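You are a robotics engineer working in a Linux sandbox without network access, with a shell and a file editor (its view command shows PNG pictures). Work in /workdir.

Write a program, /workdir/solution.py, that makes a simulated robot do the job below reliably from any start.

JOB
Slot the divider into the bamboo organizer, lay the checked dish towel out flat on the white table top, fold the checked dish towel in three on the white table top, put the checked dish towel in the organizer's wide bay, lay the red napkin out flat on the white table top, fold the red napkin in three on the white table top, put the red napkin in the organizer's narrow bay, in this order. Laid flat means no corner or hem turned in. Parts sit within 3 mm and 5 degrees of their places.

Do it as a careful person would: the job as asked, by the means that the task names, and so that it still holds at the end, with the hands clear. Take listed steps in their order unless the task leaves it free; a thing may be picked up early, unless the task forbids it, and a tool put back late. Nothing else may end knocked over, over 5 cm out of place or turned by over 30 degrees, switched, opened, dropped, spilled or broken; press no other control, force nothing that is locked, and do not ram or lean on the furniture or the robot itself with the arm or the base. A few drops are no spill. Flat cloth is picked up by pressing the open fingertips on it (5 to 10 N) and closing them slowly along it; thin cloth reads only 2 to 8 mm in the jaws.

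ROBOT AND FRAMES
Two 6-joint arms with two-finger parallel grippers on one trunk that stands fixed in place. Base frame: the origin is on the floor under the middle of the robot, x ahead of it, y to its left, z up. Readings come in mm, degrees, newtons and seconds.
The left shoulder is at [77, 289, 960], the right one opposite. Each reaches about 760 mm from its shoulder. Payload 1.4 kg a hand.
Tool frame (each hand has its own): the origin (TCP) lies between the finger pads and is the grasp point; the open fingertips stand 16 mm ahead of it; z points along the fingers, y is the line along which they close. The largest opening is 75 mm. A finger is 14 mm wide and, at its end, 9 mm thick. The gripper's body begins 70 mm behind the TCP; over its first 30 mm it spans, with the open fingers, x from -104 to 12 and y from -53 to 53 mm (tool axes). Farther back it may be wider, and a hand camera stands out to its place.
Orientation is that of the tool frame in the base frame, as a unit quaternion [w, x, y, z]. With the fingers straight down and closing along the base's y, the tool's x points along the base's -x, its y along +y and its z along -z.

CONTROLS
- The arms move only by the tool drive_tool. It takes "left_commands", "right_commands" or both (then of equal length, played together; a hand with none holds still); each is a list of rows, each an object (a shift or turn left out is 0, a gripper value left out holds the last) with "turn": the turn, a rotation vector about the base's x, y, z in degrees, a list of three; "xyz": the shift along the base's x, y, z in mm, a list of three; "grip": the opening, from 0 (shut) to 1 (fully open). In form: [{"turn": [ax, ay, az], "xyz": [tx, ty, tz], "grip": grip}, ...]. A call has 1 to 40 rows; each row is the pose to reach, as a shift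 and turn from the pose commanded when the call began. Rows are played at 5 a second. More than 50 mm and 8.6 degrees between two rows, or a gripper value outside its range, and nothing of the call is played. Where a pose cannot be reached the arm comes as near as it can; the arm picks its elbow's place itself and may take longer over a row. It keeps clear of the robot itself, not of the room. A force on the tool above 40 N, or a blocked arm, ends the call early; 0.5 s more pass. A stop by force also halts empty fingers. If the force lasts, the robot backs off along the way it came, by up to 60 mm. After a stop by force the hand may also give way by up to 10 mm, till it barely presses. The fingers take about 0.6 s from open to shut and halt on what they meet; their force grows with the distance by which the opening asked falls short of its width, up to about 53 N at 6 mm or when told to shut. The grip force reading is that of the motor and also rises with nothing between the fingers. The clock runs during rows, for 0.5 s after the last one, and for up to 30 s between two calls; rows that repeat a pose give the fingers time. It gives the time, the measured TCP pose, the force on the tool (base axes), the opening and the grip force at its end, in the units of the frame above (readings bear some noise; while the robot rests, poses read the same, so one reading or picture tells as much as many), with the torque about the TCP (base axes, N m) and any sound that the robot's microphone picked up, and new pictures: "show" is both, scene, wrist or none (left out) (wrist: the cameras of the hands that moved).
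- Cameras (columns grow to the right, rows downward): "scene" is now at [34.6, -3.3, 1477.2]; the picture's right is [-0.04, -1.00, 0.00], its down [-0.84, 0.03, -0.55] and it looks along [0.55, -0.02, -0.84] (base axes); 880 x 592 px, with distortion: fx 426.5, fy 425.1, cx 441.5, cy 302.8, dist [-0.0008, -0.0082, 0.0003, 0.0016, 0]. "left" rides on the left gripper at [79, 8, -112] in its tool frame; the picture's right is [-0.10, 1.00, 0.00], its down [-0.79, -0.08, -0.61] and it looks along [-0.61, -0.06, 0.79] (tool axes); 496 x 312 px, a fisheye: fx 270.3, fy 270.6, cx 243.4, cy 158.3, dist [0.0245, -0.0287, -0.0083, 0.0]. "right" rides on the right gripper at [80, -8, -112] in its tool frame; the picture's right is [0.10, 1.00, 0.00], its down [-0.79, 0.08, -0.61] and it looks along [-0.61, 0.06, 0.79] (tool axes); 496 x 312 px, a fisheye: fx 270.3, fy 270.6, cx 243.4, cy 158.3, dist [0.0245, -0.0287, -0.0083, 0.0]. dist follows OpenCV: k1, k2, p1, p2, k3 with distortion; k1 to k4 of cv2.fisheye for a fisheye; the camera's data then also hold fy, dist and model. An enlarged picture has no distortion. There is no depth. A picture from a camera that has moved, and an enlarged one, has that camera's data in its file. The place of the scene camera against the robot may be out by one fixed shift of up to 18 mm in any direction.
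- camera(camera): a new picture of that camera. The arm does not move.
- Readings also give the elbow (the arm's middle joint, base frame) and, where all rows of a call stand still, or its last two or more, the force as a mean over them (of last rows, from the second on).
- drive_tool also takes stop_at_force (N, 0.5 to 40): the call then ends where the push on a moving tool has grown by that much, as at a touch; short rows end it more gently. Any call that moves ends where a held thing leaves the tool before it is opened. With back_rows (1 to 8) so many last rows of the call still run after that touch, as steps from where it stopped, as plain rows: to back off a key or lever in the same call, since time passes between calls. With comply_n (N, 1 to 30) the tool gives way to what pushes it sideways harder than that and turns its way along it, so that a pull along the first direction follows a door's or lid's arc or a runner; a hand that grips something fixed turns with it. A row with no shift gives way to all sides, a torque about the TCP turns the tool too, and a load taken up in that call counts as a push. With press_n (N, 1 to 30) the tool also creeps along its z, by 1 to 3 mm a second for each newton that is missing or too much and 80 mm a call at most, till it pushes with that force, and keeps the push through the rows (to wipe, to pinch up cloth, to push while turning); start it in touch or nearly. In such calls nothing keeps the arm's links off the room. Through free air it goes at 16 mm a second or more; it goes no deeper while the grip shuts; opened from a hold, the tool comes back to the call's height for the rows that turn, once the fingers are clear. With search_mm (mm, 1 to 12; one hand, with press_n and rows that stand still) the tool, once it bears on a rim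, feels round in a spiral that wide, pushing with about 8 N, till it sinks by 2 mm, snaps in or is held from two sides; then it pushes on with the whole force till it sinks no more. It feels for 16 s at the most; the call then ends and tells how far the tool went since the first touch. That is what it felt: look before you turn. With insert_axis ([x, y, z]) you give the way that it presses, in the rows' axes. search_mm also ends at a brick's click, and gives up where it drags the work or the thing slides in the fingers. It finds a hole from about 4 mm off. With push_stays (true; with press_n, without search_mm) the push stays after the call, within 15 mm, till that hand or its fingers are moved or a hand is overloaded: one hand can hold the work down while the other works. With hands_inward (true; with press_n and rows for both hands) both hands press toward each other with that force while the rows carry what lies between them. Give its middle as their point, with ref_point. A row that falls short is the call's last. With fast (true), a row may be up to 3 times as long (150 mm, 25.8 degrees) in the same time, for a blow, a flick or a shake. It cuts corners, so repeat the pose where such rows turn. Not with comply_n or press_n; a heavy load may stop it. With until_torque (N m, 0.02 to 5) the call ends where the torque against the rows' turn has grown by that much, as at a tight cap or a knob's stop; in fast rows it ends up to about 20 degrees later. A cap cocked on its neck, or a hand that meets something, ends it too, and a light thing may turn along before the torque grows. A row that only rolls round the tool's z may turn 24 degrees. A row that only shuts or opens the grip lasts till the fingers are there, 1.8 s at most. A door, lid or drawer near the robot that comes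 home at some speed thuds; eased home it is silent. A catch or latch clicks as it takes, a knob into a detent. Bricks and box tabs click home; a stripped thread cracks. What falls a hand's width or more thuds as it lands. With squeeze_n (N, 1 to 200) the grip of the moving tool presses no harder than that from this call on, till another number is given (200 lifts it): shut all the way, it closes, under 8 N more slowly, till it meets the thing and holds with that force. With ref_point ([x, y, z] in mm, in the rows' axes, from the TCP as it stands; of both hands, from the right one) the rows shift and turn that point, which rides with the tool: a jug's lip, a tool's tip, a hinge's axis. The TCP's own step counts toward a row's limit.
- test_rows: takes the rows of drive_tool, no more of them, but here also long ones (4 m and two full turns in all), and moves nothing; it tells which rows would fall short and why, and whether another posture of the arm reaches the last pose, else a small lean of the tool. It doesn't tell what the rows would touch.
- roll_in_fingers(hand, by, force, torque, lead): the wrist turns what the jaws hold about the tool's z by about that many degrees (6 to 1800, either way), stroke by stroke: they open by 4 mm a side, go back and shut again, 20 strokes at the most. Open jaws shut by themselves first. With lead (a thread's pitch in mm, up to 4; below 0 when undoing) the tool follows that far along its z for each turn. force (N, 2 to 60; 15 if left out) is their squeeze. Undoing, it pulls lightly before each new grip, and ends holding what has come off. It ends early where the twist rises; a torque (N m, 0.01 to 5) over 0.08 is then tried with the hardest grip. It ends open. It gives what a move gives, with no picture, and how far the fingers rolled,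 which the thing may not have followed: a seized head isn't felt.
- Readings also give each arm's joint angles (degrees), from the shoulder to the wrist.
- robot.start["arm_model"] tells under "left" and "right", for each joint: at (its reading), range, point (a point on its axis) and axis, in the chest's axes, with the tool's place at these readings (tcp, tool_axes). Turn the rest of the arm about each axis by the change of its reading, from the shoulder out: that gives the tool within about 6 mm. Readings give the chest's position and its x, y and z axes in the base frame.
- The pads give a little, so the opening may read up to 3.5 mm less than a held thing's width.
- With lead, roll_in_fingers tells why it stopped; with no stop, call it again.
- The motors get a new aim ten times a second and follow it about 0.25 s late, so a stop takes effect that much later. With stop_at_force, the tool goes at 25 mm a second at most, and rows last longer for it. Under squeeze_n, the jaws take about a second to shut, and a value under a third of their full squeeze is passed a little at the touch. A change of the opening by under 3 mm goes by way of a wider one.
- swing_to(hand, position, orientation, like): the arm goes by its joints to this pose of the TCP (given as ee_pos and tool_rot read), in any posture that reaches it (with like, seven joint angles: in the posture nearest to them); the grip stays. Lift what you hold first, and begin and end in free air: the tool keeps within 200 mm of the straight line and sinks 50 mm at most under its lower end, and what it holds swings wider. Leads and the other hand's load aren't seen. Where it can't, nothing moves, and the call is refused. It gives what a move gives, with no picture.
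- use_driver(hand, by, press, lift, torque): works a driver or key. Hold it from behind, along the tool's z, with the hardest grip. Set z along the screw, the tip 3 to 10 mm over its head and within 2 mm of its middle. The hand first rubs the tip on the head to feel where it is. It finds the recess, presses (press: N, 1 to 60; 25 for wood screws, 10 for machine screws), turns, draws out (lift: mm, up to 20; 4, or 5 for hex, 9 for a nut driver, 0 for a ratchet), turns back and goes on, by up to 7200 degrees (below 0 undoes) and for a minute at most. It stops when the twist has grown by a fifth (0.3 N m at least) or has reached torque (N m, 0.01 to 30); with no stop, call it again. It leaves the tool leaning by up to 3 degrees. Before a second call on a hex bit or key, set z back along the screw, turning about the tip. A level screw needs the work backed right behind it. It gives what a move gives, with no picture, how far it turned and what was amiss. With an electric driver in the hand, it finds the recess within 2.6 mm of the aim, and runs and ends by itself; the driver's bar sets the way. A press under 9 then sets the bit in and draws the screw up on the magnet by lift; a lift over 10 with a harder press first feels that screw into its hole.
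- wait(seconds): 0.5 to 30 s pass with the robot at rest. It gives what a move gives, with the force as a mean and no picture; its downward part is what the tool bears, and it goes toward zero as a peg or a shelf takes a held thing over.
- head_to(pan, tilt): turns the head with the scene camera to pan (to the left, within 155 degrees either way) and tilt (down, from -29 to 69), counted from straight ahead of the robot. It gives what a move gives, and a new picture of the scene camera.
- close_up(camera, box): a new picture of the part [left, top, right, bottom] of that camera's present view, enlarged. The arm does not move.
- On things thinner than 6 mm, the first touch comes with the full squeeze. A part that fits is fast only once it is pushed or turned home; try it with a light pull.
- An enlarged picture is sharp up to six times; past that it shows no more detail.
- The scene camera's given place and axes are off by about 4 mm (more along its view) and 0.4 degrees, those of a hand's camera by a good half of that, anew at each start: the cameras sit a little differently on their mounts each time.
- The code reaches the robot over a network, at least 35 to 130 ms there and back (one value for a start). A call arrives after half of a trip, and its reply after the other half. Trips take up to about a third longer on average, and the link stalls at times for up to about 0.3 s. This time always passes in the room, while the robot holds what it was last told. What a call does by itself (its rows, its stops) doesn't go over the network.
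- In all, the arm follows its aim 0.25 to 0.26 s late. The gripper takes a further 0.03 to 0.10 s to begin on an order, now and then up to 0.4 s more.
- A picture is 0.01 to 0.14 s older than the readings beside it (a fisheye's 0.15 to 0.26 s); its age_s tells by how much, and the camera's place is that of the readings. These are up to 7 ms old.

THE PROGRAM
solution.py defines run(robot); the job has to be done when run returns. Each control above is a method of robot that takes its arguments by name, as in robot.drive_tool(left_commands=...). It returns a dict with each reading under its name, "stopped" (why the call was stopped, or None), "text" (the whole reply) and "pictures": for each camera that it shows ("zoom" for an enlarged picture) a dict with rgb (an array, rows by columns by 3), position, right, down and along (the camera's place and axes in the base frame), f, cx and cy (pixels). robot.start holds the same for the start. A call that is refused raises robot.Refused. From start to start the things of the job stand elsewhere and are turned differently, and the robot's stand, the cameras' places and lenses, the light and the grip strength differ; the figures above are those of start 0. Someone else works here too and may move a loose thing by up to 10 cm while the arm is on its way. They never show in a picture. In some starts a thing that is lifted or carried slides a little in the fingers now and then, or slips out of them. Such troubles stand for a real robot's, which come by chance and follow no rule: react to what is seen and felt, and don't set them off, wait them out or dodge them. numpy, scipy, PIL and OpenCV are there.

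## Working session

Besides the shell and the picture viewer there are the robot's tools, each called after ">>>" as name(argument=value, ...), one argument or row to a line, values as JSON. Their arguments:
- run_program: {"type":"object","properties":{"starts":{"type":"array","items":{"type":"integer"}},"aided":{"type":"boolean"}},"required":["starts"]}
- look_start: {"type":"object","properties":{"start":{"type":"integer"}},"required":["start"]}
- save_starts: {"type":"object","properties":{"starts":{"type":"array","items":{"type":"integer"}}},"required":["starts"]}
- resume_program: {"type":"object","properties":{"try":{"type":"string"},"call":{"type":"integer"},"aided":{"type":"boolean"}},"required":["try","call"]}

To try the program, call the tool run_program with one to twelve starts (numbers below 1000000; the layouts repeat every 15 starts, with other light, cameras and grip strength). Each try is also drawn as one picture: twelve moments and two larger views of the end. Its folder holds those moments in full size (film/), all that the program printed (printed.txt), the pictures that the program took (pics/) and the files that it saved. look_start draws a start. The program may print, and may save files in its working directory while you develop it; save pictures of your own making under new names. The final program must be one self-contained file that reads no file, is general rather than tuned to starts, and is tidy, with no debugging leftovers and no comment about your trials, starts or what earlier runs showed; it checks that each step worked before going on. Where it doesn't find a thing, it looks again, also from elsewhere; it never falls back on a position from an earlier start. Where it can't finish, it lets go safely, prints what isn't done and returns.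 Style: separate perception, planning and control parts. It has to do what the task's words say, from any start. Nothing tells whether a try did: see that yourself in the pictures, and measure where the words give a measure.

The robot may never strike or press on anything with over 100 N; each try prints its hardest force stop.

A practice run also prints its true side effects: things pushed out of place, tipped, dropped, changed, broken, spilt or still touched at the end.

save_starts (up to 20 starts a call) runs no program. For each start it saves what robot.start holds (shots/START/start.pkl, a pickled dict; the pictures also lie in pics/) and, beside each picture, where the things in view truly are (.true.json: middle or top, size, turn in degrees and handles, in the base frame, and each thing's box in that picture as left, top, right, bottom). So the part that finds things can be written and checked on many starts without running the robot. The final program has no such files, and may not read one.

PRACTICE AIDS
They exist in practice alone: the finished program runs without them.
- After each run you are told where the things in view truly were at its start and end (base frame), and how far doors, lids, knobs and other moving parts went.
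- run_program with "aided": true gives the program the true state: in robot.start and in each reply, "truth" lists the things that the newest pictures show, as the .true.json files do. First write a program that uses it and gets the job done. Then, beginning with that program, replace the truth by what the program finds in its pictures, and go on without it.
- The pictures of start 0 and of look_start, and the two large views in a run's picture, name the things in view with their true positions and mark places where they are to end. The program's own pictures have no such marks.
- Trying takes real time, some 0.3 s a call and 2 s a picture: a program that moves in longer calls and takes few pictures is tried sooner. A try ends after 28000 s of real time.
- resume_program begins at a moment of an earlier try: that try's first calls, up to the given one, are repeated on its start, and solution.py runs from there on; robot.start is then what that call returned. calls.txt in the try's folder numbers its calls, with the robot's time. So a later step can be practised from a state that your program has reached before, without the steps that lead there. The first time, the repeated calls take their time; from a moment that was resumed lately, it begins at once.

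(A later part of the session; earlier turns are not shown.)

```bash
cd /workdir; cat dev/dbg.py dev/y2.py dev/y9.py dev/y4.py dev/mk.sh dev/fin.sh dev/lg.sh dev/sh.py; ls runs | tail -30; du -sh runs; df -h . | tail -1
```

```text
# ---- dev hooks
import os,time,pickle,traceback
from PIL import Image
np.set_printoptions(precision=1,suppress=True,linewidth=220)
START=int(re.search(r'start(\d+)',os.getcwd()).group(1)) if re.search(r'start(\d+)',os.getcwd()) else 0
D=dict(n=0,t=0,t0=time.time(),k=0,truth={},off=np.zeros(3))
def log(*a):
    with open('log.txt','a') as f: print(f"[{D['n']} t={D['t']:.0f}]",*[round(float(x),2) if isinstance(x,(float,np.floating)) else str(x).replace("array","").replace("np.float64","") for x in a],file=f)
_call=Arms.call
def call(self,control,**a):
    r=_call(self,control,**a); D['n']+=1; D['t']=self.state['time']; D['arms']=self
    for t in r.get('truth',[]) or []: D['truth'][t['name']]=t
    if control=='drive_tool':
        for l in r['text'].split('\n'):
            if not any(k in l for k in ('time:','_ee_pos','_tool_rot','wrist_force','ft_torque','_opening','finger_force','joint angles','_elbow','chest','head pan','mean force','joints allow','stops so far','truth','picture','as was asked')): log('   !',l[:170],*([self.force('right'),self.pose('right').tip] if 'force on' in l else []))
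    return r
Arms.call=call
_si=Setback.__init__
def _init(self,*a): Exception.__init__(self,*a); log('SETBACK',*a)
Setback.__init__=_init
def truth(name):
    for k,t in D['truth'].items():
        if name in k: return t
def save(tag,im):
    D['k']+=1; Image.fromarray(np.ascontiguousarray(im)).save(f"d{D['k']:03d}_{D['n']}_{tag}.jpg",quality=88)
def top_rgb(pic,v):
    px=pic.project(v.points).astype(np.float32); return cv2.remap(pic.rgb,px[...,0],px[...,1],cv2.INTER_LINEAR).astype(np.uint8)[::-1,::-1].copy()
def draw(pic,s,marks=()):
    v=s.view; im=top_rgb(pic,v); H,W=im.shape[:2]; P=lambda p:(int(round(W-1-(p[1]-v.low[1]))),int(round(H-1-(p[0]-v.low[0]))))
    for p in s.line[::4]: cv2.circle(im,P(p),0,(0,255,0),-1)
    for c in s.corners:
        cv2.circle(im,P(c.point),3,(255,0,255),1); cv2.putText(im,f'{c.flaw:.1f}',P(c.point+c.outward*14+[0,10]),0,0.4,(255,0,0),1)
    return im
def over(pic,boxes,tag):
    im=pic.rgb.astype(np.uint8).copy()
    for b in boxes:
        c=b.corners()
        for i,j in Box.EDGES:
            for p in pic.project(np.linspace(c[i],c[j],2+int(norm(c[i]-c[j])/6))): cv2.circle(im,(int(round(p[0])),int(round(p[1]))),0,(0,255,0),-1)
    save(tag,im)
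_find=Station.find_cloth
def find_cloth(self,cloth,*a):
    s=_find(self,cloth,*a); save('look'+cloth.name[0],draw(self.picture,s)); t=truth(cloth.name); h=s.sheet; o=D['off'][:2]
    log('look',cloth.name[:3],'cover',s.cover,'c',h.centre-o,np.array([h.depth,h.span]),'yaw',h.yaw,'slack',s.slack(),'fold',s.fold_error(),'| true',*([np.array(t['corners']).astype(int).tolist(),t['top_z']] if t else [])); return s
Station.find_cloth=find_cloth
_survey=Station.survey
def survey(self):
    _survey(self); t=truth('bamboo org'); D['off']=self.organizer.centre-(t['centre'] if t else [485,-322,762])-[0,0,0.5]; log('survey',D['off'],self.slot,self.front-D['off'][0])
Station.survey=survey
_fd=fit_divider
def fit_divider(picture,guess,gate):
    b,ag=_fd(picture,guess,gate); over(picture,[b],'div'); t=truth('divider') or {}
    log('divider fit',(b.centre-guess.centre),ag,'meas',b.centre-D['off'],b.yaw,np.degrees(b.rot[2,0]),'true',t.get('centre'),t.get('yaw'),t.get('foot_top_z')); return b,ag
_fa=fit_arm_errors
def fit_arm_errors(e,v,t,o):
    _fa(e,v,t,o)
    if t: log('cal',e.hand,e.values)
def tlog(S,tag):
    if not D['truth']: log(tag,S.arms.force('right'),S.arms.opening('right')); return zoom(S,tag,(320,-480),(680,-160))
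    S.overview(); log(tag,*[(np.array(t['centre'],int),int(t['yaw']),t['tilt'],np.array(t['foot_top_z'],int)) for t in (truth('divider'),truth('slotted') if tag[:4] in 'open clos lift' else truth('bamboo org')) if t],S.arms.force('right'),S.arms.opening('right'))
def snap(arms,hand,tag):
    save(tag+hand[0],arms.call('camera',camera=hand)['pictures'][hand]['rgb'][:230,40:450][::-1,::-1])
def zoom(S,tag,lo=(300,-150),hi=(620,280)):
    S.overview(); save(tag,S.close_up([[x+D['off'][0],y+D['off'][1],S.level] for x in (lo[0],hi[0]) for y in (lo[1],hi[1])]).rgb.astype(np.uint8)[::2,::2])
def guarded(f):
    def run(robot):
        try: f(robot)
        except Exception: log(traceback.format_exc()[-900:]); print('EXC')
        log('end real',time.time()-D['t0'])
    return run
def keep(S,name='state'):
    pickle.dump(dict(n=D['n'],off=D['off'],plain={k:getattr(S,k) for k in('gaze','level','front','slot','camera_shift')},boxes={k:vars(getattr(S,k)) for k in('organizer','rest') if getattr(S,k)},err={h:vars(e) for h,e in S.arms.errors.items()}),open(name+'.pkl','wb')); log('keep',name)
def restore(robot,f):
    S=Station(robot); d=pickle.load(open(f,'rb')); vars(S).update(d['plain']); vars(S).update({k:Box(**v) for k,v in d['boxes'].items()}); D['off']=d['off']
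    for h,e in d['err'].items(): vars(S.arms.errors[h]).update(e)
    return S
def variant():
    import fcntl
    with open('/workdir/dev/queue.txt','r+') as f:
        fcntl.flock(f,fcntl.LOCK_EX); L=f.read().strip().split('\n'); f.seek(0); f.truncate(); f.write('\n'.join(L[1:]))
    log(L[0]); return eval('dict('+L[0]+')')
def side_view(A,tag):
    save(tag,A.call('close_up',camera='scene',box=[290,190,590,490])['pictures']['zoom']['rgb'][::2,::2]); snap(A,'right',tag)
_run=run
@guarded
def run(robot):
    _run(robot)
@guarded
def run(robot):
    S=restore(robot,'/workdir/runs/055_start3012/foldc.pkl'); s=S.search(S.find_cloth,NAPKIN,6); stow(S,s); misplacement(S.search(S.find_cloth,NAPKIN,9),S.bay(NAPKIN)); zoom(S,'done',(320,-480),(680,-160))
def ready(robot):
    S=Station(robot); S.search(S.survey); calibrate(S,'right'); calibrate(S,'left'); d,S.rest=S.search(S.find_divider); return S
def dump_towel(S):
    A=S.arms; s=S.search(S.find_cloth,TOWEL); p=pinch_options('right',s.middle,40,S.level,S.obstacles)[0]
    A.approach({'right':p.pose(S.level+50)},{'right':60}); A.move({'right':[p.pose(S.level+8)]},60); A.gather({'right':p},7)
    up=p.pose(S.level+290); o=Pose(at_height(S.organizer.centre[:2]+[0,-30],S.level+290),pointing(0,15))
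    A.move({'right':[up,o,o.shifted(-200*UP)]},180); A.stand(['right'],3,{'right':70})
def corners(S,cloth,sheet,tag,hands=True):
    S.overview(); t=truth(cloth.name); o=D['off'][:2]; A=S.arms
    loc=lambda p:[int(round(v)) for v in ((p[:2]-sheet.centre)@sheet.ahead,(p[:2]-sheet.centre)@sheet.across-sheet.span/6,p[2]-S.level)]
    c=[loc(np.array(q)+D['off']) for q in t['corners']]
    log('  ',tag,*([loc(A.pose(h).tip) for h in SIDE] if hands else []),'|',*c)
def fold_test(S,seen,arc,release,width=56):
    A=S.arms; sh=seen.sheet; P=plan_crease_hold(seen,S.level,S.obstacles); P={h:replace(p,width=width) for h,p in P.items()}
    log('fold',arc,release,width,{h:(p.spot-D['off'][:2],round(p.yaw),p.pitch) for h,p in P.items()}); pinch_up(S,seen,P); near=min(P,key=lambda h:P[h].spot[0])
    corners(S,seen.cloth,sh,'P')
    for a in arc:
        A.move(carrying(P,sh.across,[a],S.level),70,hold=1); corners(S,seen.cloth,sh,a); snap(A,near,'f')
    A.stand(SIDE,2,{h:20 for h in SIDE})
    A.move(carrying(P,sh.across,np.array(arc[-1])+np.array(release),S.level),60); corners(S,seen.cloth,sh,'R'); snap(A,near,'f')
    return S.search(S.find_cloth,seen.cloth,6)
REL=[(-30,0),(-34,35)]
NAP=[([(30,25),(13,43),(-17,56),(-44,54),(-74,34),(-97,15)],REL,56),
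     ([(-12,22),(-35,45),(-55,52),(-80,45),(-105,28),(-118,15)],REL,56),
     ([(-12,30),(-35,58),(-55,66),(-80,58),(-100,35),(-108,15)],REL,56),
     ([(-12,25),(-40,55),(-62,62),(-88,52),(-112,30),(-125,15)],[(-16,0),(-20,35)],40)]
@guarded
def run(robot):
    S=ready(robot); k=START//15
    if k<2:
        seen=flatten(S,TOWEL); keep(S,'flat')
        for i in range(2):
            fold_test(S,seen,[tuple(np.round(a)) for a in fold_arc(seen.sheet.span/3)[1:]],REL); keep(S,f'fold{i}')
            if i==0: seen=flatten(S,TOWEL)
    else:
        dump_towel(S)
        for i in range(2):
            seen=flatten(S,NAPKIN); keep(S,f'flat{i}'); fold_test(S,seen,*NAP[(2*k+i)%4]); keep(S,f'fold{i}')
#!/bin/bash
# solution.py = src parts + the given dev files
cd /workdir; cat src/[a-z]_*.py > solution.py; for f in "$@"; do cat dev/$f >> solution.py; done; python3 -m py_compile solution.py && date
#!/bin/bash
# final build: the sources without the dev lines
cd /workdir; cat src/[a-z]_*.py | grep -v '# dev$' > solution.py; python3 -m py_compile solution.py && (python3 -m pyflakes solution.py 2>/dev/null; grep -n 'log(\|D\[\|snap(\|keep(\|truth' solution.py; wc -l solution.py; date)
#!/bin/bash
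# lg.sh run regex [starts]
r=$1; x=$2; shift 2; cd /workdir/runs
for d in ${@:-$(ls -d ${r}_start* | sed 's/.*start//' | sort -n)}; do echo "== $d"; grep -v '^\s' ${r}_start$d/log.txt | grep -E "$x" | sed 's/(\[ *485 -322 *762\]), 0, 0, (\[740 785\])/O/; s/(\[/[/g; s/\])/]/g; s/  */ /g' | cut -c1-${W:-175}; done
import sys,glob,os,re
from PIL import Image, ImageDraw
# sh.py run regex cols cellw cellh [starts]  -> one row group per start
run,rx,cols,w,h=sys.argv[1],sys.argv[2],*map(int,sys.argv[3:6]); starts=sys.argv[6:]
dirs=[f'/workdir/runs/{run}_start{s}' for s in starts] or sorted(glob.glob(f'/workdir/runs/{run}_start*'),key=lambda d:int(d.split('start')[1]))
cells=[]
for d in dirs:
    fs=[f for f in sorted(glob.glob(d+'/d*.jpg')) if re.search(rx,os.path.basename(f))]
    a,b=(os.environ.get('R','0:999').split(':')); fs=fs[int(a):int(b) if b else None]
    cells+=fs+([None]*(-len(fs)%cols) if not os.environ.get('PACK') else [])
S=Image.new('RGB',(cols*w,h*((len(cells)+cols-1)//cols))); D=ImageDraw.Draw(S)
for k,f in enumerate(cells):
    if not f: continue
    im=Image.open(f); s=min(w/im.width,h/im.height); S.paste(im.resize((int(im.width*s),int(im.height*s)),Image.LANCZOS),(k%cols*w,k//cols*h))
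    t=f.split('start')[1].split('/')[0]+' '+os.path.basename(f)[5:-4]; D.rectangle([k%cols*w,k//cols*h,k%cols*w+6*len(t),k//cols*h+11],fill=0); D.text((k%cols*w+1,k//cols*h),t,fill=(0,255,0))
S.save('/workdir/dev/s.png'); print(S.size)
054_start3005
054_start3006
054_start3007
054_start3008
054_start3011
055_start3012
055_start3013
055_start3014
055_start3015
055_start3016
055_start3017
055_start3018
055_start3019
055_start3020
055_start3021
056_start1
056_start2
057_start1
057_start2
058_start3012
059_start3022
059_start3023
059_start3024
059_start3025
059_start3026
059_start3027
059_start3028
059_start3029
059_start3030
059_start3031
3.2G	runs
/dev/vda        252G  4.7G   77G   6% /
```

```bash
cd /workdir; cat src/f_div.py; cat dev/mock.py dev/m1.py dev/m4.py
```

```text
# ---------------------------------------------------------------------------------------------
# The job: getting ready and slotting the divider
# ---------------------------------------------------------------------------------------------

def calibrate(station, hand):
    """Learn an arm's errors from its camera's views of the organizer and a touch on the table."""
    arms, views = station.arms, []
    errors = arms.errors[hand] = ArmErrors(hand)
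    station.search(station.find_organizer)
    centre, spot = station.organizer.centre, station.free_spot([360, 130 * SIDE[hand] + 50])
    if norm(centre - FOOT[hand]) < 600:
        stands = [(-155, 0, 250, 0, 8), (-35, 0, 160, 0, 0), (-90, 110, 170, -25, 0), (-10, 220, 130, -75, 0)]
    else:
        stands = [(-130, 340, 170, -60, 20), (0, 320, 130, -85, 20), (-5, 220, 130, -70, 30), (-90, 200, 190, -55, 35)]
    for x, y, height, yaw, pitch in stands:
        tip = at_height(centre[:2] + [x, y], station.level + height)
        arms.move({hand: [Pose(tip, pointing(yaw, pitch))]}, grips={hand: 0}, hold=1)
        views.append((arms.reading(hand), arms.hand_picture(hand)))
    errors.camera = np.median([camera_slip(picture, pose) for pose, picture in views], axis=0)
    for pose, picture in views:
        picture.remount(pose, pose, errors.camera)
    fit_arm_errors(errors, views, [], station.organizer)
    down = Pose(at_height(spot, station.level), pointing(azimuth(hand, spot)))
    arms.move({hand: [down.shifted(UP * 130), down.shifted(UP * 22)]}, [FAST, CARRY])
    arms.touch_down([hand], 7)
    fit_arm_errors(errors, views, [arms.reading(hand)], station.organizer)
    arms.shift({hand: UP * 15})
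    if not station.search(station.organizer_stays):
        raise Setback("the organizer has moved")


def get_ready(station):
    station.search(station.survey)
    for hand in ("right", "left"):
        retry(station, 3, calibrate, hand)
    station.recentre()


def take_divider(station):
    """Grip the divider's top edge and lift it; gives it as carried."""
    arms = station.arms
    divider = station.search(station.find_divider)
    grasp = plan_divider_grasp(divider)
    if grasp is None:
        raise Setback("the divider is out of reach")
    back = -grasp.open_pose.rot[:, 2]
    hover = grasp.open_pose.shifted(25 * (back + UP))
    arms.move({"right": [hover.shifted(70 * UP + 40 * back), hover]}, [FAST, CARRY], {"right": 46}, hold=2)
    seen, agreeing = station.measure_divider(divider, 6)
    if agreeing < 60 or abs(divider.offset(seen)[1]) > 3:
        raise Setback("the divider has moved")
    for _ in range(2):
        arms.move({"right": [grasp.open_pose]}, SLOW, hold=1)
    closing = [arms.aim("right", grasp.open_pose.toward(grasp.shut_pose, share)) for share in np.arange(1, 7) / 6]
    arms.play({"right": closing}, {"right": [42, 38, 34, 30, 26, 22]})
    held, upward = grasp.shut_pose, grasp.divider.rot[:, 2]
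    for _ in range(4):
        arms.move({"right": [held]}, SLOW, hold=2)
        arms.stand(["right"], 5, {"right": [17, 12, 6, 0, 0]})
        log('closed', arms.opening("right"), (arms.pose("right").tip - held.tip) @ grasp.divider.rot)  # dev
        if arms.opening("right") > 11:
            held = held.shifted(5 * upward)
        elif arms.opening("right") > 4 and (arms.pose("right").tip - held.tip) @ upward < 4:
            break
        arms.stand(["right"], 2, {"right": 22})
    else:
        raise Setback("the fingers do not shut well on the divider")
    arms.move({"right": [held.shifted(UP * 30), held.shifted(UP * 100)]}, [25, CARRY])
    return Carried(held, grasp.divider)


def holds_divider(arms):
    return 4 < arms.opening("right") < 11


def bring(arms, carried, boxes, speed, hold=0):
    """Carry the divider through these places."""
    if not holds_divider(arms):
        raise Setback("the divider is not in the hand")
    arms.move({"right": [carried.pose(box) for box in boxes]}, speed, hold=hold)


def stand_slantwise(station, carried):
    """Press the carried divider on the organizer's floor, which levels it; gives it as carried then."""
    arms = station.arms
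    for _ in range(3):
        bring(arms, carried, [station.slantwise().moved(UP * 110)], CARRY)
        if station.follow_organizer():
            break
        bring(arms, carried, [Box.standing(WAITING, station.level + 170, 0, DIVIDER_SIZE)], CARRY, hold=2)
        station.look_for(station.find_organizer)
    slantwise = station.slantwise()
    bring(arms, carried, [slantwise.moved(UP * 12)], CARRY, hold=1)
    arms.touch_down(["right"], 6)
    touching = arms.pose("right").shifted(UP * PRESS_GIVE)
    box = carried.box(touching)
    return Carried(touching, box.moved(UP * (slantwise.centre - box.centre), pitch=np.degrees(np.arcsin(box.rot[2, 0]))))


def true_up(station, carried):
    """Level the carried divider, then look how it hangs over the slot."""
    carried, arms = stand_slantwise(station, carried), station.arms
    bring(arms, carried, [carried.box(arms.pose("right")).moved(UP * (RIM + 27))], CARRY)
    bring(arms, carried, [entering(station.seat(), depth) for depth in (-32, -12)], [CARRY, SLOW], hold=2)
    seen = station.measure_held_divider(carried.box(arms.pose("right")))
    log('trued', carried.box(arms.pose("right")).offset(seen), seen.yaw - carried.box(arms.pose("right")).yaw)  # dev
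    return Carried(arms.pose("right"), seen)


def ease_in(station, carried, aside):
    """Lead the divider's near end into the slot and let the far end follow; tells whether it reached the floor."""
    arms, seat = station.arms, station.seat().moved([0, aside, 0])
    for _ in range(4):
        bring(arms, carried, [entering(seat, -30), entering(seat, -7)], SLOW, hold=2)
        log('hover', entering(seat, -7).offset(carried.box(arms.pose("right"))))  # dev
        if norm(entering(seat, -7).offset(carried.box(arms.pose("right")))[:2]) < 1.2:
            break
    tlog(station, 'hover')  # dev
    bring(arms, carried, [entering(seat, 28), entering(seat, 31, 0)], 20)
    log('down', entering(seat, 31, 0).offset(carried.box(arms.pose("right"))))  # dev
    for press in (6, 10):
        arms.touch_down(["right"], press)
        offset = seat.offset(carried.box(arms.pose("right")))
        log('pressed', press, offset); tlog(station, 'press')  # dev
        if not 0.5 < offset[2] < 7:
            break
    return offset[2] < 5 and abs(offset[1]) < 6


def insert_divider(station):
    """Take the divider and seat it in the organizer's slot."""
    arms, carried = station.arms, take_divider(station)
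    for aside in (0, 0, -2, 2):
        try:
            if ease_in(station, true_up(station, carried), aside):
                break
        except Setback:
            if not holds_divider(arms):
                raise
        arms.shift({"right": UP * max(station.level + 125 - arms.pose("right").tip[2], 0)}, 25)
    else:
        stand_slantwise(station, carried)
    arms.stand(["right"], 2, {"right": 30})
    arms.shift({"right": UP * 50}, 80)
    station.search(station.check_seated)


def slot_divider(station):
    retry(station, 4, insert_divider)
    station.find_rest()
import os,sys,pickle,time,glob,json
from PIL import Image
src=''.join(open(f'/workdir/src/{n}').read() for n in sorted(os.listdir('/workdir/src')) if n.endswith('.py'))
exec('\n'.join(l for l in src.split('\n') if not l.endswith('# dev')))
np.set_printoptions(precision=1,suppress=True,linewidth=220)
class Mock:
    class Refused(Exception): pass
    def __init__(s):
        s.P={h:PARKED[h] for h in SIDE}; s.open={h:75. for h in SIDE}; s.start=s.reply(); s.bad=[]; s.gap=99; s.rows=0; s.low=None; s.clear=99; s.obs=[]
    def reply(s):
        d=dict(stopped=None,text='',time=0)
        for h,p in s.P.items():
            x,y,z,w=Rotation.from_matrix(p.rot).as_quat(); d.update({h+'_ee_pos':p.tcp,h+'_tool_rot':[w,x,y,z],h+'_wrist_force':[0,0,9],h+'_opening':s.open[h]})
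        return d
    def wait(s,seconds): return s.reply()
    def drive_tool(s,left_commands=None,right_commands=None,**o):
        C={h:c for h,c in (('left',left_commands),('right',right_commands)) if c}; O=dict(s.P)
        for i in range(len(next(iter(C.values())))):
            s.rows+=1
            for h,c in C.items():
                rot=Rotation.from_rotvec(c[i]['turn'],degrees=True).as_matrix()@O[h].rot; p=Pose(O[h].tcp+c[i]['xyz']+16*rot[:,2],rot)
                if norm(p.tcp-s.P[h].tcp)>50 or norm(turn_between(p.rot,s.P[h].rot))>8.6: s.bad.append((h,'step'))
                if joint_room(h,p)<-0.5:
                    f=posture(h,p); s.bad.append((h,p.tip,None if f is None else f[0]))
                s.P[h]=p
                if 'grip' in c[i]: s.open[h]=max(c[i]['grip']*75,1)
                q=s.true(h); s.clear=min(s.clear,clearance(q,s.open[h],s.obs))
            s.gap=min(s.gap,arm_gap({h:s.true(h) for h in SIDE}))
        if 'press_n' in o:
            for h in C: s.P[h]=s.P[h].shifted(UP*(740-s.true(h).tip[2]))
        return s.reply()
    def true(s,h): return s.S.arms.errors[h].correct(s.P[h])
ERR=[pickle.load(open(f,'rb')) for f in sorted(glob.glob('/workdir/runs/04[67]*/s0.pkl'))]
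def station(rng,rest=None,shift=3):
    R=Mock(); S=Station(R); R.S=S; S.front=295.; S.slot=-1; S.organizer=Box.standing([485-rng.uniform(0,8),-322],740,0,ORGANIZER_SIZE)
    x,y,yaw=rest or (rng.uniform(608,720),rng.uniform(-60,60),rng.uniform(65,115)); S.rest=Box.standing([x,y],740,yaw,REST_SIZE); R.obs=S.obstacles
    sh=rng.normal(0,shift,3)
    for h in SIDE:
        d=ERR[rng.integers(len(ERR))]; S.arms.errors[h].values=d['err'][h]['values'].copy(); S.arms.errors[h].values[6:9]+=sh-d['off']
    return R,S
def quad(cloth,c):
    line=np.vstack([np.linspace(c[i],c[(i+1)%len(c)],100) for i in range(len(c))]); return Sighting(cloth,None,line)
def match_views(*a): return np.zeros(2),0.9
Arms.hand_picture=lambda s,h:None
exec(open('dev/mock.py').read())
rng=np.random.default_rng(int(sys.argv[1]))
for k in range(int(sys.argv[2])):
    R,S=station(rng,[(610,18,91),(633,25,111),None][k%3]); cloth=(TOWEL,NAPKIN)[k//3%2]; home=S.home(cloth)
    sh=Sheet(home.centre+rng.normal(0,5,2),rng.normal(0,1.5),cloth.width,cloth.length); s=quad(cloth,sh.corners()); t=time.time()
    p=plan_crease_holds(s,740,S.obstacles)[0]
    try: fold_in_three(S,s); S.arms.park(); r='ok'
    except Setback as e: r=str(e)
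    print(k,cloth.name[:3],S.rest.centre[:2],sh.centre,p and {h:(int(q.spot[0]),int(q.yaw),int(q.pitch)) for h,q in p.items()},r,'gap %.0f clear %.0f'%(R.gap,R.clear),len(R.bad),R.bad[:1],'%.1fs'%(time.time()-t))
exec(open('dev/mock.py').read())
rng=np.random.default_rng(int(sys.argv[1])); N=Counter()
for k in range(int(sys.argv[2])):
    R,S=station(rng); cloth=(TOWEL,NAPKIN)[k%2]; home=S.home(cloth); mess=rng.choice([10,25,50])
    sh=Sheet(home.centre+rng.normal(0,mess,2)+[0,rng.choice([0,0,150])*(k%2)],rng.normal(0,mess/2),cloth.width*(1-mess/200),cloth.length*(1-mess/200)); c=sh.corners()+rng.normal(0,mess/2,(4,2)); c[:,0]=c[:,0].clip(295,580); c[:,1]=c[:,1].clip(-160,560); s=quad(cloth,c); t=time.time()
    kind=['slide','slide','hang','turn'][k//2%4]
    if kind=='turn' and cloth is TOWEL: continue
    sc=(740,S.obstacles)
    w=next((w for c,w in plan_slides(s,home,*sc,295,Counter()) if S.arms.can_follow(w)),None) if kind=='slide' else plan_edge_hang(s,home,*sc,295) if kind=='hang' else plan_quarter_turn(s,home,*sc)
    if w is None: N[kind+' none']+=1; continue
    r='ok'; st='slide'
    try: slide_cloth(S,s,w); st='park'; S.arms.park()
    except Setback as e: r=st+': '+str(e)
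    N[kind+' '+r+' bad'*bool(R.bad)]+=1
    if r!='ok' or R.bad or R.clear<0: print(k,cloth.name[:3],kind,{h:(w[h][0].tip[:2],w[h][-1].tip[:2]) for h in w},r,'gap %.0f clear %.0f'%(R.gap,R.clear),len(R.bad),R.bad[:1])
print(N)
```

```bash
cd /workdir; ls runs/059_start3022 | head -20; ls runs/059_start3022 | wc -l; cat runs/059_start3022/printed.txt | tail -20; W=200 dev/lg.sh 059 'fold \{|pinched|look.*fold [0-9]\.|look.*fold [12][0-9]\.' 
```

```text
calls.txt
d001_54_div.jpg
d002_75_hover.jpg
d003_80_press.jpg
d004_86_div.jpg
d005_86_div.jpg
d006_86_div.jpg
d007_89_lookc.jpg
d008_92_lookc.jpg
d009_107_lookc.jpg
d010_119_lookc.jpg
d011_131_lookc.jpg
d012_142_endl.jpg
d013_143_endr.jpg
d014_148_lookc.jpg
d015_160_dipr.jpg
d016_164_clampr.jpg
d017_166_lookc.jpg
d018_171_hangr.jpg
d019_173_lowr.jpg
62
Done: the divider is in its slot, and both cloths lie folded in their bays.
== 3022
[131 t=180] fold {'left': ([570.9, 122.9], 0, (26.0)), 'right': ([333.2, 124.7], 0, (26.0))}
[139 t=203] pinched {'left': 2.7, 'right': 2.6}
[148 t=219] look che cover 0.36 c [444.3 17.7] [270.2 131.9] yaw 2.82 slack inf fold 7.16 | true
[186 t=278] look che cover 0.34 c [ 483.3 -270.1] [263.1 128.3] yaw 3.68 slack 259.38 fold 7.6 | true
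[188 t=278] look che cover 0.34 c [ 481.5 -269.1] [262.2 127.8] yaw 3.65 slack 258.44 fold 7.07 | true
[269 t=402] fold {'left': ([560.2, 138.2], -2, (26.0)), 'right': ([345.9, 146.2], -2, (38.0))}
[280 t=421] pinched {'left': 2.1, 'right': 1.6}
[289 t=434] look red cover 0.33 c [454.2 80.1] [244.7 79.4] yaw -1.45 slack 165.48 fold 3.58 | true
[329 t=495] look red cover 0.3 c [ 492.1 -412.4] [247.3 70.5] yaw 1.34 slack 173.73 fold 12.51 | true
[331 t=495] look red cover 0.29 c [ 490.1 -410.7] [246.5 70.1] yaw 1.52 slack 175.16 fold 12.86 | true
== 3023
[142 t=190] fold {'left': ([556.7, 123.4], -1, (32.0)), 'right': ([320.2, 125.5], -1, (14.0))}
[153 t=221] pinched {'left': 3.1, 'right': 2.3}
[162 t=236] look che cover 0.37 c [442.6 -11.4] [265.1 141.3] yaw -2.23 slack inf fold 13.52 | true
[203 t=293] look che cover 0.35 c [ 479.3 -273.5] [256. 134.1] yaw 1.96 slack inf fold 21.28 | true
[205 t=293] look che cover 0.34 c [ 477.6 -272.3] [254.4 133.6] yaw 1.88 slack 257.09 fold 20.05 | true
[253 t=366] fold {'left': ([550.8, 134.2], 0, (14.0)), 'right': ([336.7, 133.4], 0, (26.0))}
[264 t=390] pinched {'left': 2.1, 'right': 1.9}
[274 t=403] look red cover 0.34 c [439.8 65. ] [246.5 80.4] yaw 1.46 slack inf fold 7.41 | true
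[316 t=468] look red cover 0.31 c [ 489.9 -414.6] [242.1 74.1] yaw 5.12 slack 175.01 fold 10.12 | true
[318 t=468] look red cover 0.31 c [ 488.1 -412.7] [240.9 74. ] yaw 5.12 slack 174.91 fold 9.53 | true
== 3024
[148 t=208] fold {'left': ([563.5, 116.8], 1, (32.0)), 'right': ([322.8, 113.7], 1, (20.0))}
[159 t=240] pinched {'left': 3.3, 'right': 2.5}
[168 t=261] look che cover 0.36 c [444. -5.2] [269.1 133.9] yaw -8.3 slack inf fold 11.18 | true
[205 t=313] look che cover 0.34 c [ 486.9 -266.6] [266.4 127.2] yaw 2.51 slack 262.31 fold 8.89 | true
[207 t=313] look che cover 0.33 c [ 485.1 -265.6] [265.3 126.6] yaw 2.48 slack 263.63 fold 8.0 | true
[258 t=391] fold {'left': ([557.5, 134.3], 0, (20.0)), 'right': ([342.1, 134.5], 0, (32.0))}
[269 t=414] pinched {'left': 2.3, 'right': 2.0}
[278 t=427] look red cover 0.33 c [444.5 70.1] [246.3 79.8] yaw -0.54 slack 163.74 fold 3.18 | true
[316 t=483] look red cover 0.3 c [ 489.5 -412.6] [246.8 71.5] yaw 0.8 slack 171.52 fold 11.52 | true
[318 t=483] look red cover 0.3 c [ 487.6 -410.9] [245.5 71.3] yaw 0.76 slack 171.71 fold 11.71 | true
== 3025
[135 t=190] fold {'left': ([555.8, 124.8], 0, (14.0)), 'right': ([318.8, 126.4], 15, (20.0))}
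[146 t=213] pinched {'left': 2.8, 'right': 2.7}
[155 t=229] look che cover 0.36 c [436.5 10.8] [268.1 133.6] yaw -7.01 slack 250.43 fold 8.27 | true
[192 t=284] look che cover 0.34 c [ 485.9 -261.1] [266.4 128.4] yaw 1.53 slack 271.78 fold 8.68 | true
[194 t=284] look che cover 0.33 c [ 483.5 -260. ] [264.3 127.8] yaw 1.19 slack 271.71 fold 9.31 | true
[247 t=365] fold {'left': ([561.6, 135.6], 0, (20.0)), 'right': ([348.1, 135.7], 0, (32.0))}
[255 t=384] pinched {'left': 2.1, 'right': 2.3}
[264 t=398] look red cover 0.33 c [450.9 64.6] [244.2 79. ] yaw 0.36 slack 166.24 fold 4.01 | true
[301 t=455] look red cover 0.31 c [ 486.1 -412.9] [247. 74.4] yaw 1.94 slack 170.64 fold 8.58 | true
[303 t=455] look red cover 0.31 c [ 484.3 -411. ] [245.9 74.6] yaw 2.0 slack 170.82 fold 8.43 | true
== 3026
[135 t=185] fold {'left': ([571.2, 123.7], -1, (26.0)), 'right': ([331.7, 127.1], -1, (26.0))}
[146 t=212] pinched {'left': 2.5, 'right': 2.1}
[155 t=227] look che cover 0.36 c [455.1 17.1] [268.2 133.1] yaw -7.69 slack 251.41 fold 9.31 | true
[193 t=281] look che cover 0.32 c [ 482.3 -264.5] [260.6 122.9] yaw 2.52 slack inf fold 6.39 | true
[195 t=281] look che cover 0.32 c [ 480.6 -263.6] [259.7 121.9] yaw 2.65 slack inf fold 7.39 | true
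[245 t=356] fold {'left': ([565.3, 136.5], 0, (20.0)), 'right': ([349.9, 136.9], 0, (32.0))}
[256 t=379] pinched {'left': 2.5, 'right': 2.4}
[265 t=392] look red cover 0.33 c [454.5 62. ] [245. 79.3] yaw 3.37 slack 165.55 fold 3.7 | true
[302 t=447] look red cover 0.3 c [ 490.8 -411.7] [244.8 71.9] yaw 1.49 slack 171.15 fold 11.15 | true
[304 t=447] look red cover 0.3 c [ 488.9 -410. ] [243.9 71.6] yaw 1.54 slack 171.39 fold 11.39 | true
== 3027
[131 t=179] fold {'left': ([572.8, 122.8], 0, (26.0)), 'right': ([336.2, 124.3], 0, (26.0))}
[142 t=202] pinched {'left': 2.6, 'right': 2.2}
[151 t=219] look che cover 0.36 c [452.9 22.2] [268.5 133.4] yaw -4.33 slack 250.67 fold 7.08 | true
[188 t=279] look che cover 0.33 c [ 489.1 -263.6] [265.4 123.2] yaw 0.63 slack inf fold 6.08 | true
[190 t=279] look che cover 0.33 c [ 487.3 -262.4] [264.2 122.8] yaw 0.54 slack 267.19 fold 6.49 | true
[264 t=394] fold {'left': ([563.8, 135.1], -1, (20.0)), 'right': ([348.8, 138.2], -1, (32.0))}
[275 t=417] pinched {'left': 2.5, 'right': 2.4}
[284 t=431] look red cover 0.32 c [455.9 71.1] [245.2 76.8] yaw -2.56 slack 167.68 fold 7.17 | true
[322 t=493] look red cover 0.3 c [ 503. -413.3] [243.6 74.6] yaw 3.75 slack 182.05 fold 8.43 | true
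[324 t=493] look red cover 0.3 c [ 499.5 -411.7] [239.6 74.4] yaw 4.6 slack 181.28 fold 8.61 | true
== 3028
[134 t=176] fold {'left': ([573.3, 123.5], -1, (26.0)), 'right': ([333.2, 126.5], -1, (26.0))}
[145 t=198] pinched {'left': 2.6, 'right': 2.8}
[154 t=213] look che cover 0.36 c [452.9 20.6] [268.7 133.6] yaw -5.08 slack 250.77 fold 5.58 | true
[191 t=264] look che cover 0.33 c [ 484.3 -264.1] [262.9 125.3] yaw -0.57 slack 265.14 fold 5.87 | true
[193 t=264] look che cover 0.33 c [ 482.5 -263. ] [262.1 124.7] yaw -0.43 slack 272.03 fold 5.62 | true
[257 t=357] fold {'left': ([565.7, 136.3], 0, (20.0)), 'right': ([351.8, 135.8], 0, (32.0))}
[269 t=380] pinched {'left': 2.2, 'right': 1.8}
[278 t=393] look red cover 0.33 c [454.1 70.5] [245.9 80. ] yaw -2.12 slack 164.14 fold 3.02 | true
[315 t=446] look red cover 0.28 c [ 483.9 -409.8] [246.5 67.6] yaw -1.39 slack 176.69 fold 15.43 | true
[317 t=446] look red cover 0.28 c [ 482.1 -408.2] [245.3 67.2] yaw -1.4 slack 176.21 fold 15.79 | true
== 3029
[138 t=180] fold {'left': ([571. , 122.6], -2, (26.0)), 'right': ([331.9, 129.2], -2, (26.0))}
[149 t=203] pinched {'left': 2.8, 'right': 3.0}
[158 t=218] look che cover 0.36 c [447.4 22. ] [269. 134.5] yaw -5.04 slack 247.77 fold 5.77 | true
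[198 t=274] look che cover 0.32 c [ 486.6 -265.6] [260.4 122. ] yaw 1.78 slack 282.39 fold 8.51 | true
[200 t=274] look che cover 0.32 c [ 484.8 -264.5] [259. 121.5] yaw 1.75 slack inf fold 7.88 | true
[314 t=448] fold {'left': ([562.7, 135.4], -1, (26.0)), 'right': ([346.5, 137.5], -1, (32.0))}
[326 t=474] pinched {'left': 1.8, 'right': 2.0}
[335 t=487] look red cover 0.33 c [452.6 71.1] [244.8 79.1] yaw -0.94 slack 166.4 fold 3.93 | true
[372 t=540] look red cover 0.3 c [ 485.4 -415.4] [238.2 73.3] yaw 5.7 slack 175.45 fold 9.73 | true
[374 t=540] look red cover 0.3 c [ 483.7 -413.7] [237.1 73.1] yaw 5.75 slack 176.43 fold 9.91 | true
== 3030
[166 t=212] fold {'left': ([554.7, 123. ], 0, (20.0)), 'right': ([315.8, 124.1], -15, (20.0))}
[177 t=236] pinched {'left': 2.8, 'right': 2.2}
[186 t=251] look che cover 0.34 c [439.3 -13.2] [271.6 126.1] yaw -4.31 slack inf fold 10.27 | true
[224 t=308] look che cover 0.34 c [ 515.4 -267.4] [274.3 122.9] yaw 8.29 slack inf fold 12.0 | true
[226 t=308] look che cover 0.33 c [ 513.4 -266.4] [273.1 122.3] yaw 8.33 slack inf fold 11.8 | true
[236 t=322] look che cover 0.34 c [ 504.8 -265. ] [276.1 124. ] yaw 9.86 slack inf fold 12.73 | true
[238 t=322] look che cover 0.33 c [ 503. -264.] [274.9 123.3] yaw 9.96 slack inf fold 11.96 | true
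[281 t=387] fold {'left': ([554.6, 135.3], -2, (26.0)), 'right': ([337. , 141.2], -2, (32.0))}
[293 t=414] pinched {'left': 2.5, 'right': 1.9}
[302 t=427] look red cover 0.31 c [433. 77.5] [219.7 76.8] yaw -9.22 slack inf fold 27.33 | true
[321 t=455] look red cover 0.34 c [439.9 184.7] [244.7 80.9] yaw -1.87 slack 165.39 fold 4.95 | true
[336 t=479] look red cover 0.32 c [448.4 147.8] [240.3 77.9] yaw 18.97 slack inf fold 9.96 | true
[352 t=504] look red cover 0.32 c [447.5 14.7] [217.9 76.8] yaw -9.82 slack inf fold 29.12 | true
[366 t=526] look red cover 0.33 c [453.2 78.3] [244. 80.4] yaw -23.66 slack 164.34 fold 6.83 | true
[381 t=549] look red cover 0.32 c [429.6 25.3] [226.5 77.3] yaw 1.33 slack inf fold 20.52 | true
[396 t=574] look red cover 0.34 c [440.7 177.9] [245.5 80.8] yaw 1.49 slack inf fold 8.01 | true
[406 t=591] look red cover 0.32 c [411.6 37.9] [217.9 81.7] yaw 23.26 slack inf fold 29.1 | true
[421 t=616] look red cover 0.34 c [436.7 176.6] [246.8 81.9] yaw 1.2 slack inf fold 5.54 | true
[436 t=639] look red cover 0.31 c [445.9 141.9] [230.9 76.2] yaw 18.02 slack 166.8 fold 16.15 | true
[570 t=854] look red cover 0.38 c [429.5 79.1] [225.6 95.1] yaw 22.53 slack 154.33 fold 27.76 | true
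[585 t=877] look red cover 0.4 c [443.5 168.7] [230.4 97.3] yaw -1.38 slack 149.48 fold 21.07 | true
[601 t=902] look red cover 0.39 c [431.9 55. ] [229.3 92.8] yaw 10.18 slack 150.19 fold 23.25 | true
[604 t=902] look red cover 0.39 c [435.6 55.6] [241.4 93.5] yaw 13.88 slack 149.49 fold 18.27 | true
[619 t=928] look red cover 0.4 c [439.5 167.7] [219.8 97.8] yaw -7.29 slack 147.45 fold 27.2 | true
[736 t=1118] look red cover 0.41 c [436.8 167.3] [220.4 100. ] yaw -14.26 slack 149.34 fold 28.33 | true
[767 t=1167] look red cover 0.41 c [436.2 165. ] [225. 99.3] yaw -8.14 slack 148.04 fold 21.96 | true
[797 t=1215] look red cover 0.41 c [435.1 164.7] [234.6 98.4] yaw -8.87 slack 147.52 fold 23.88 | true
[837 t=1281] look red cover 0.39 c [440.5 -1.7] [240.1 93.9] yaw -9.61 slack inf fold 16.26 | true
[1096 t=1696] look red cover 0.39 c [437.7 42. ] [239.9 94.6] yaw 15.12 slack 148.4 fold 20.55 | true
[1126 t=1746] look red cover 0.39 c [443.4 23.8] [226.8 98.2] yaw 2.49 slack 144.81 fold 20.24 | true
[1155 t=1793] look red cover 0.41 c [425.2 41.5] [229.2 102.2] yaw 16.51 slack 170.67 fold 23.0 | true
[1184 t=1840] look red cover 0.42 c [439.8 22.2] [231.5 105.3] yaw 6.12 slack inf fold 25.74 | true
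[1306 t=2039] fold {'left': ([545.7, 135.1], 2, (14.0)), 'right': ([331.9, 127.2], 2, (26.0))}
[1317 t=2062] pinched {'left': 2.2, 'right': 2.1}
[1326 t=2075] look red cover 0.33 c [433. 70.5] [245.2 79.6] yaw 3.2 slack inf fold 6.25 | true
[1366 t=2132] look red cover 0.31 c [ 488.5 -412.1] [246.2 73.4] yaw 1.78 slack 175.09 fold 10.67 | true
[1368 t=2132] look red cover 0.3 c [ 486.7 -410.8] [245.3 72.6] yaw 1.78 slack 176.31 fold 10.41 | true
== 3031
[124 t=171] fold {'left': ([569.7, 124.8], -1, (26.0)), 'right': ([329.3, 127.5], -1, (26.0))}
[135 t=194] pinched {'left': 2.8, 'right': 3.0}
[144 t=209] look che cover 0.36 c [446.1 25.9] [269.2 134.2] yaw -3.13 slack 247.81 fold 5.25 | true
[181 t=264] look che cover 0.35 c [ 489.1 -262.4] [266.3 131.5] yaw 1.28 slack inf fold 4.66 | true
[183 t=264] look che cover 0.34 c [ 487.5 -261.5] [265.8 130.9] yaw 1.45 slack inf fold 4.14 | true
[237 t=348] fold {'left': ([563.4, 137.6], 0, (20.0)), 'right': ([348.2, 136.7], 0, (32.0))}
[245 t=372] pinched {'left': 2.5, 'right': 2.3}
[254 t=385] look red cover 0.33 c [452.2 71.1] [245.9 79.7] yaw -0.27 slack 165.16 fold 3.33 | true
[291 t=442] look red cover 0.31 c [ 492.7 -411.6] [246.9 73.2] yaw 1.62 slack 172.66 fold 9.85 | true
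[293 t=442] look red cover 0.31 c [ 490.9 -410. ] [245.6 72.8] yaw 1.59 slack 172.4 fold 10.22 | true
```

```bash
cd /workdir; cat dev/ends2.py; python3 dev/ends2.py 4 059_
```

```text
import sys,glob
from PIL import Image, ImageDraw
cols=int(sys.argv[1]); ds=[d for a in sys.argv[2:] for d in sorted(glob.glob(f'/workdir/runs/{a}*'))]; ds=[d for d in ds if 'Done' in open(d+'/printed.txt').read()]
w,h=400,330; S=Image.new('RGB',(cols*w,h*-(-len(ds)//cols))); D=ImageDraw.Draw(S)
for k,d in enumerate(ds):
    z=sorted(glob.glob(d+'/pics/*zoom.png')); dev=glob.glob(d+'/log.txt'); im=Image.open(z[-1] if dev else z[-2]); W,H=im.size; im=im.crop((int(W*.1),0,int(W*.9),H)).resize((w,h),Image.LANCZOS); S.paste(im,(k%cols*w,k//cols*h)); D.text((k%cols*w+1,k//cols*h),d.split('/')[-1],fill=(0,100,0))
S.save('/workdir/dev/s.png')
```

View /workdir/dev/s.png

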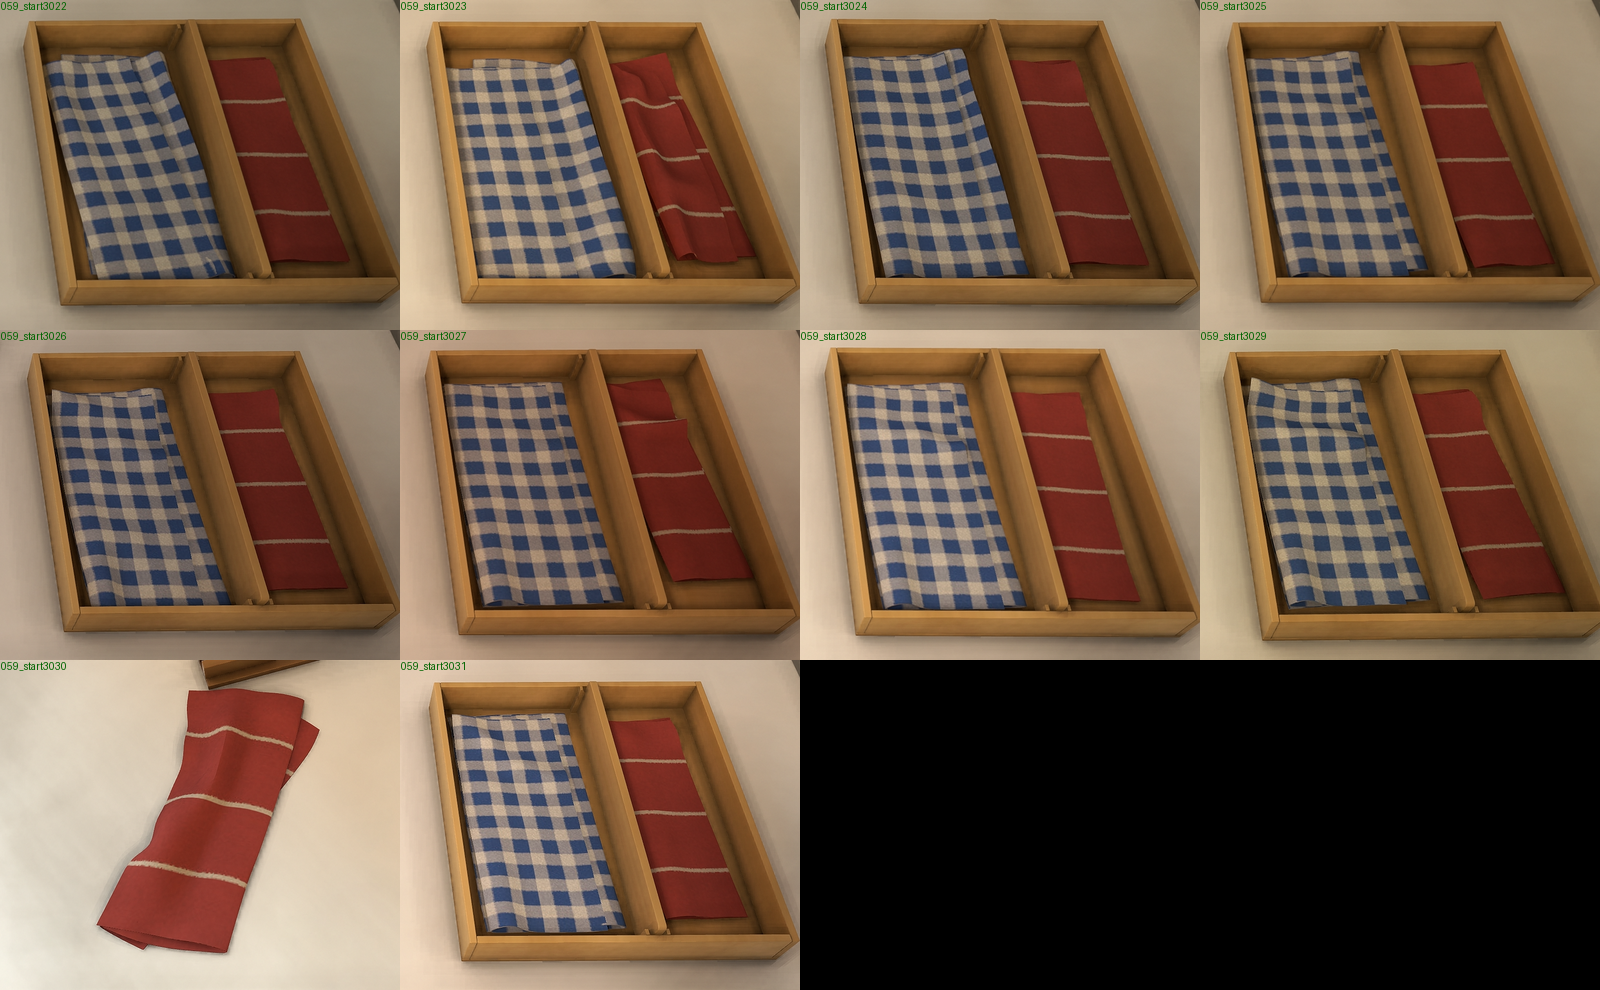

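```bash
cd /workdir; R=0:1 PACK=1 python3 dev/sh.py 059 dipr 4 410 230
```

```text
(1640, 690)
```

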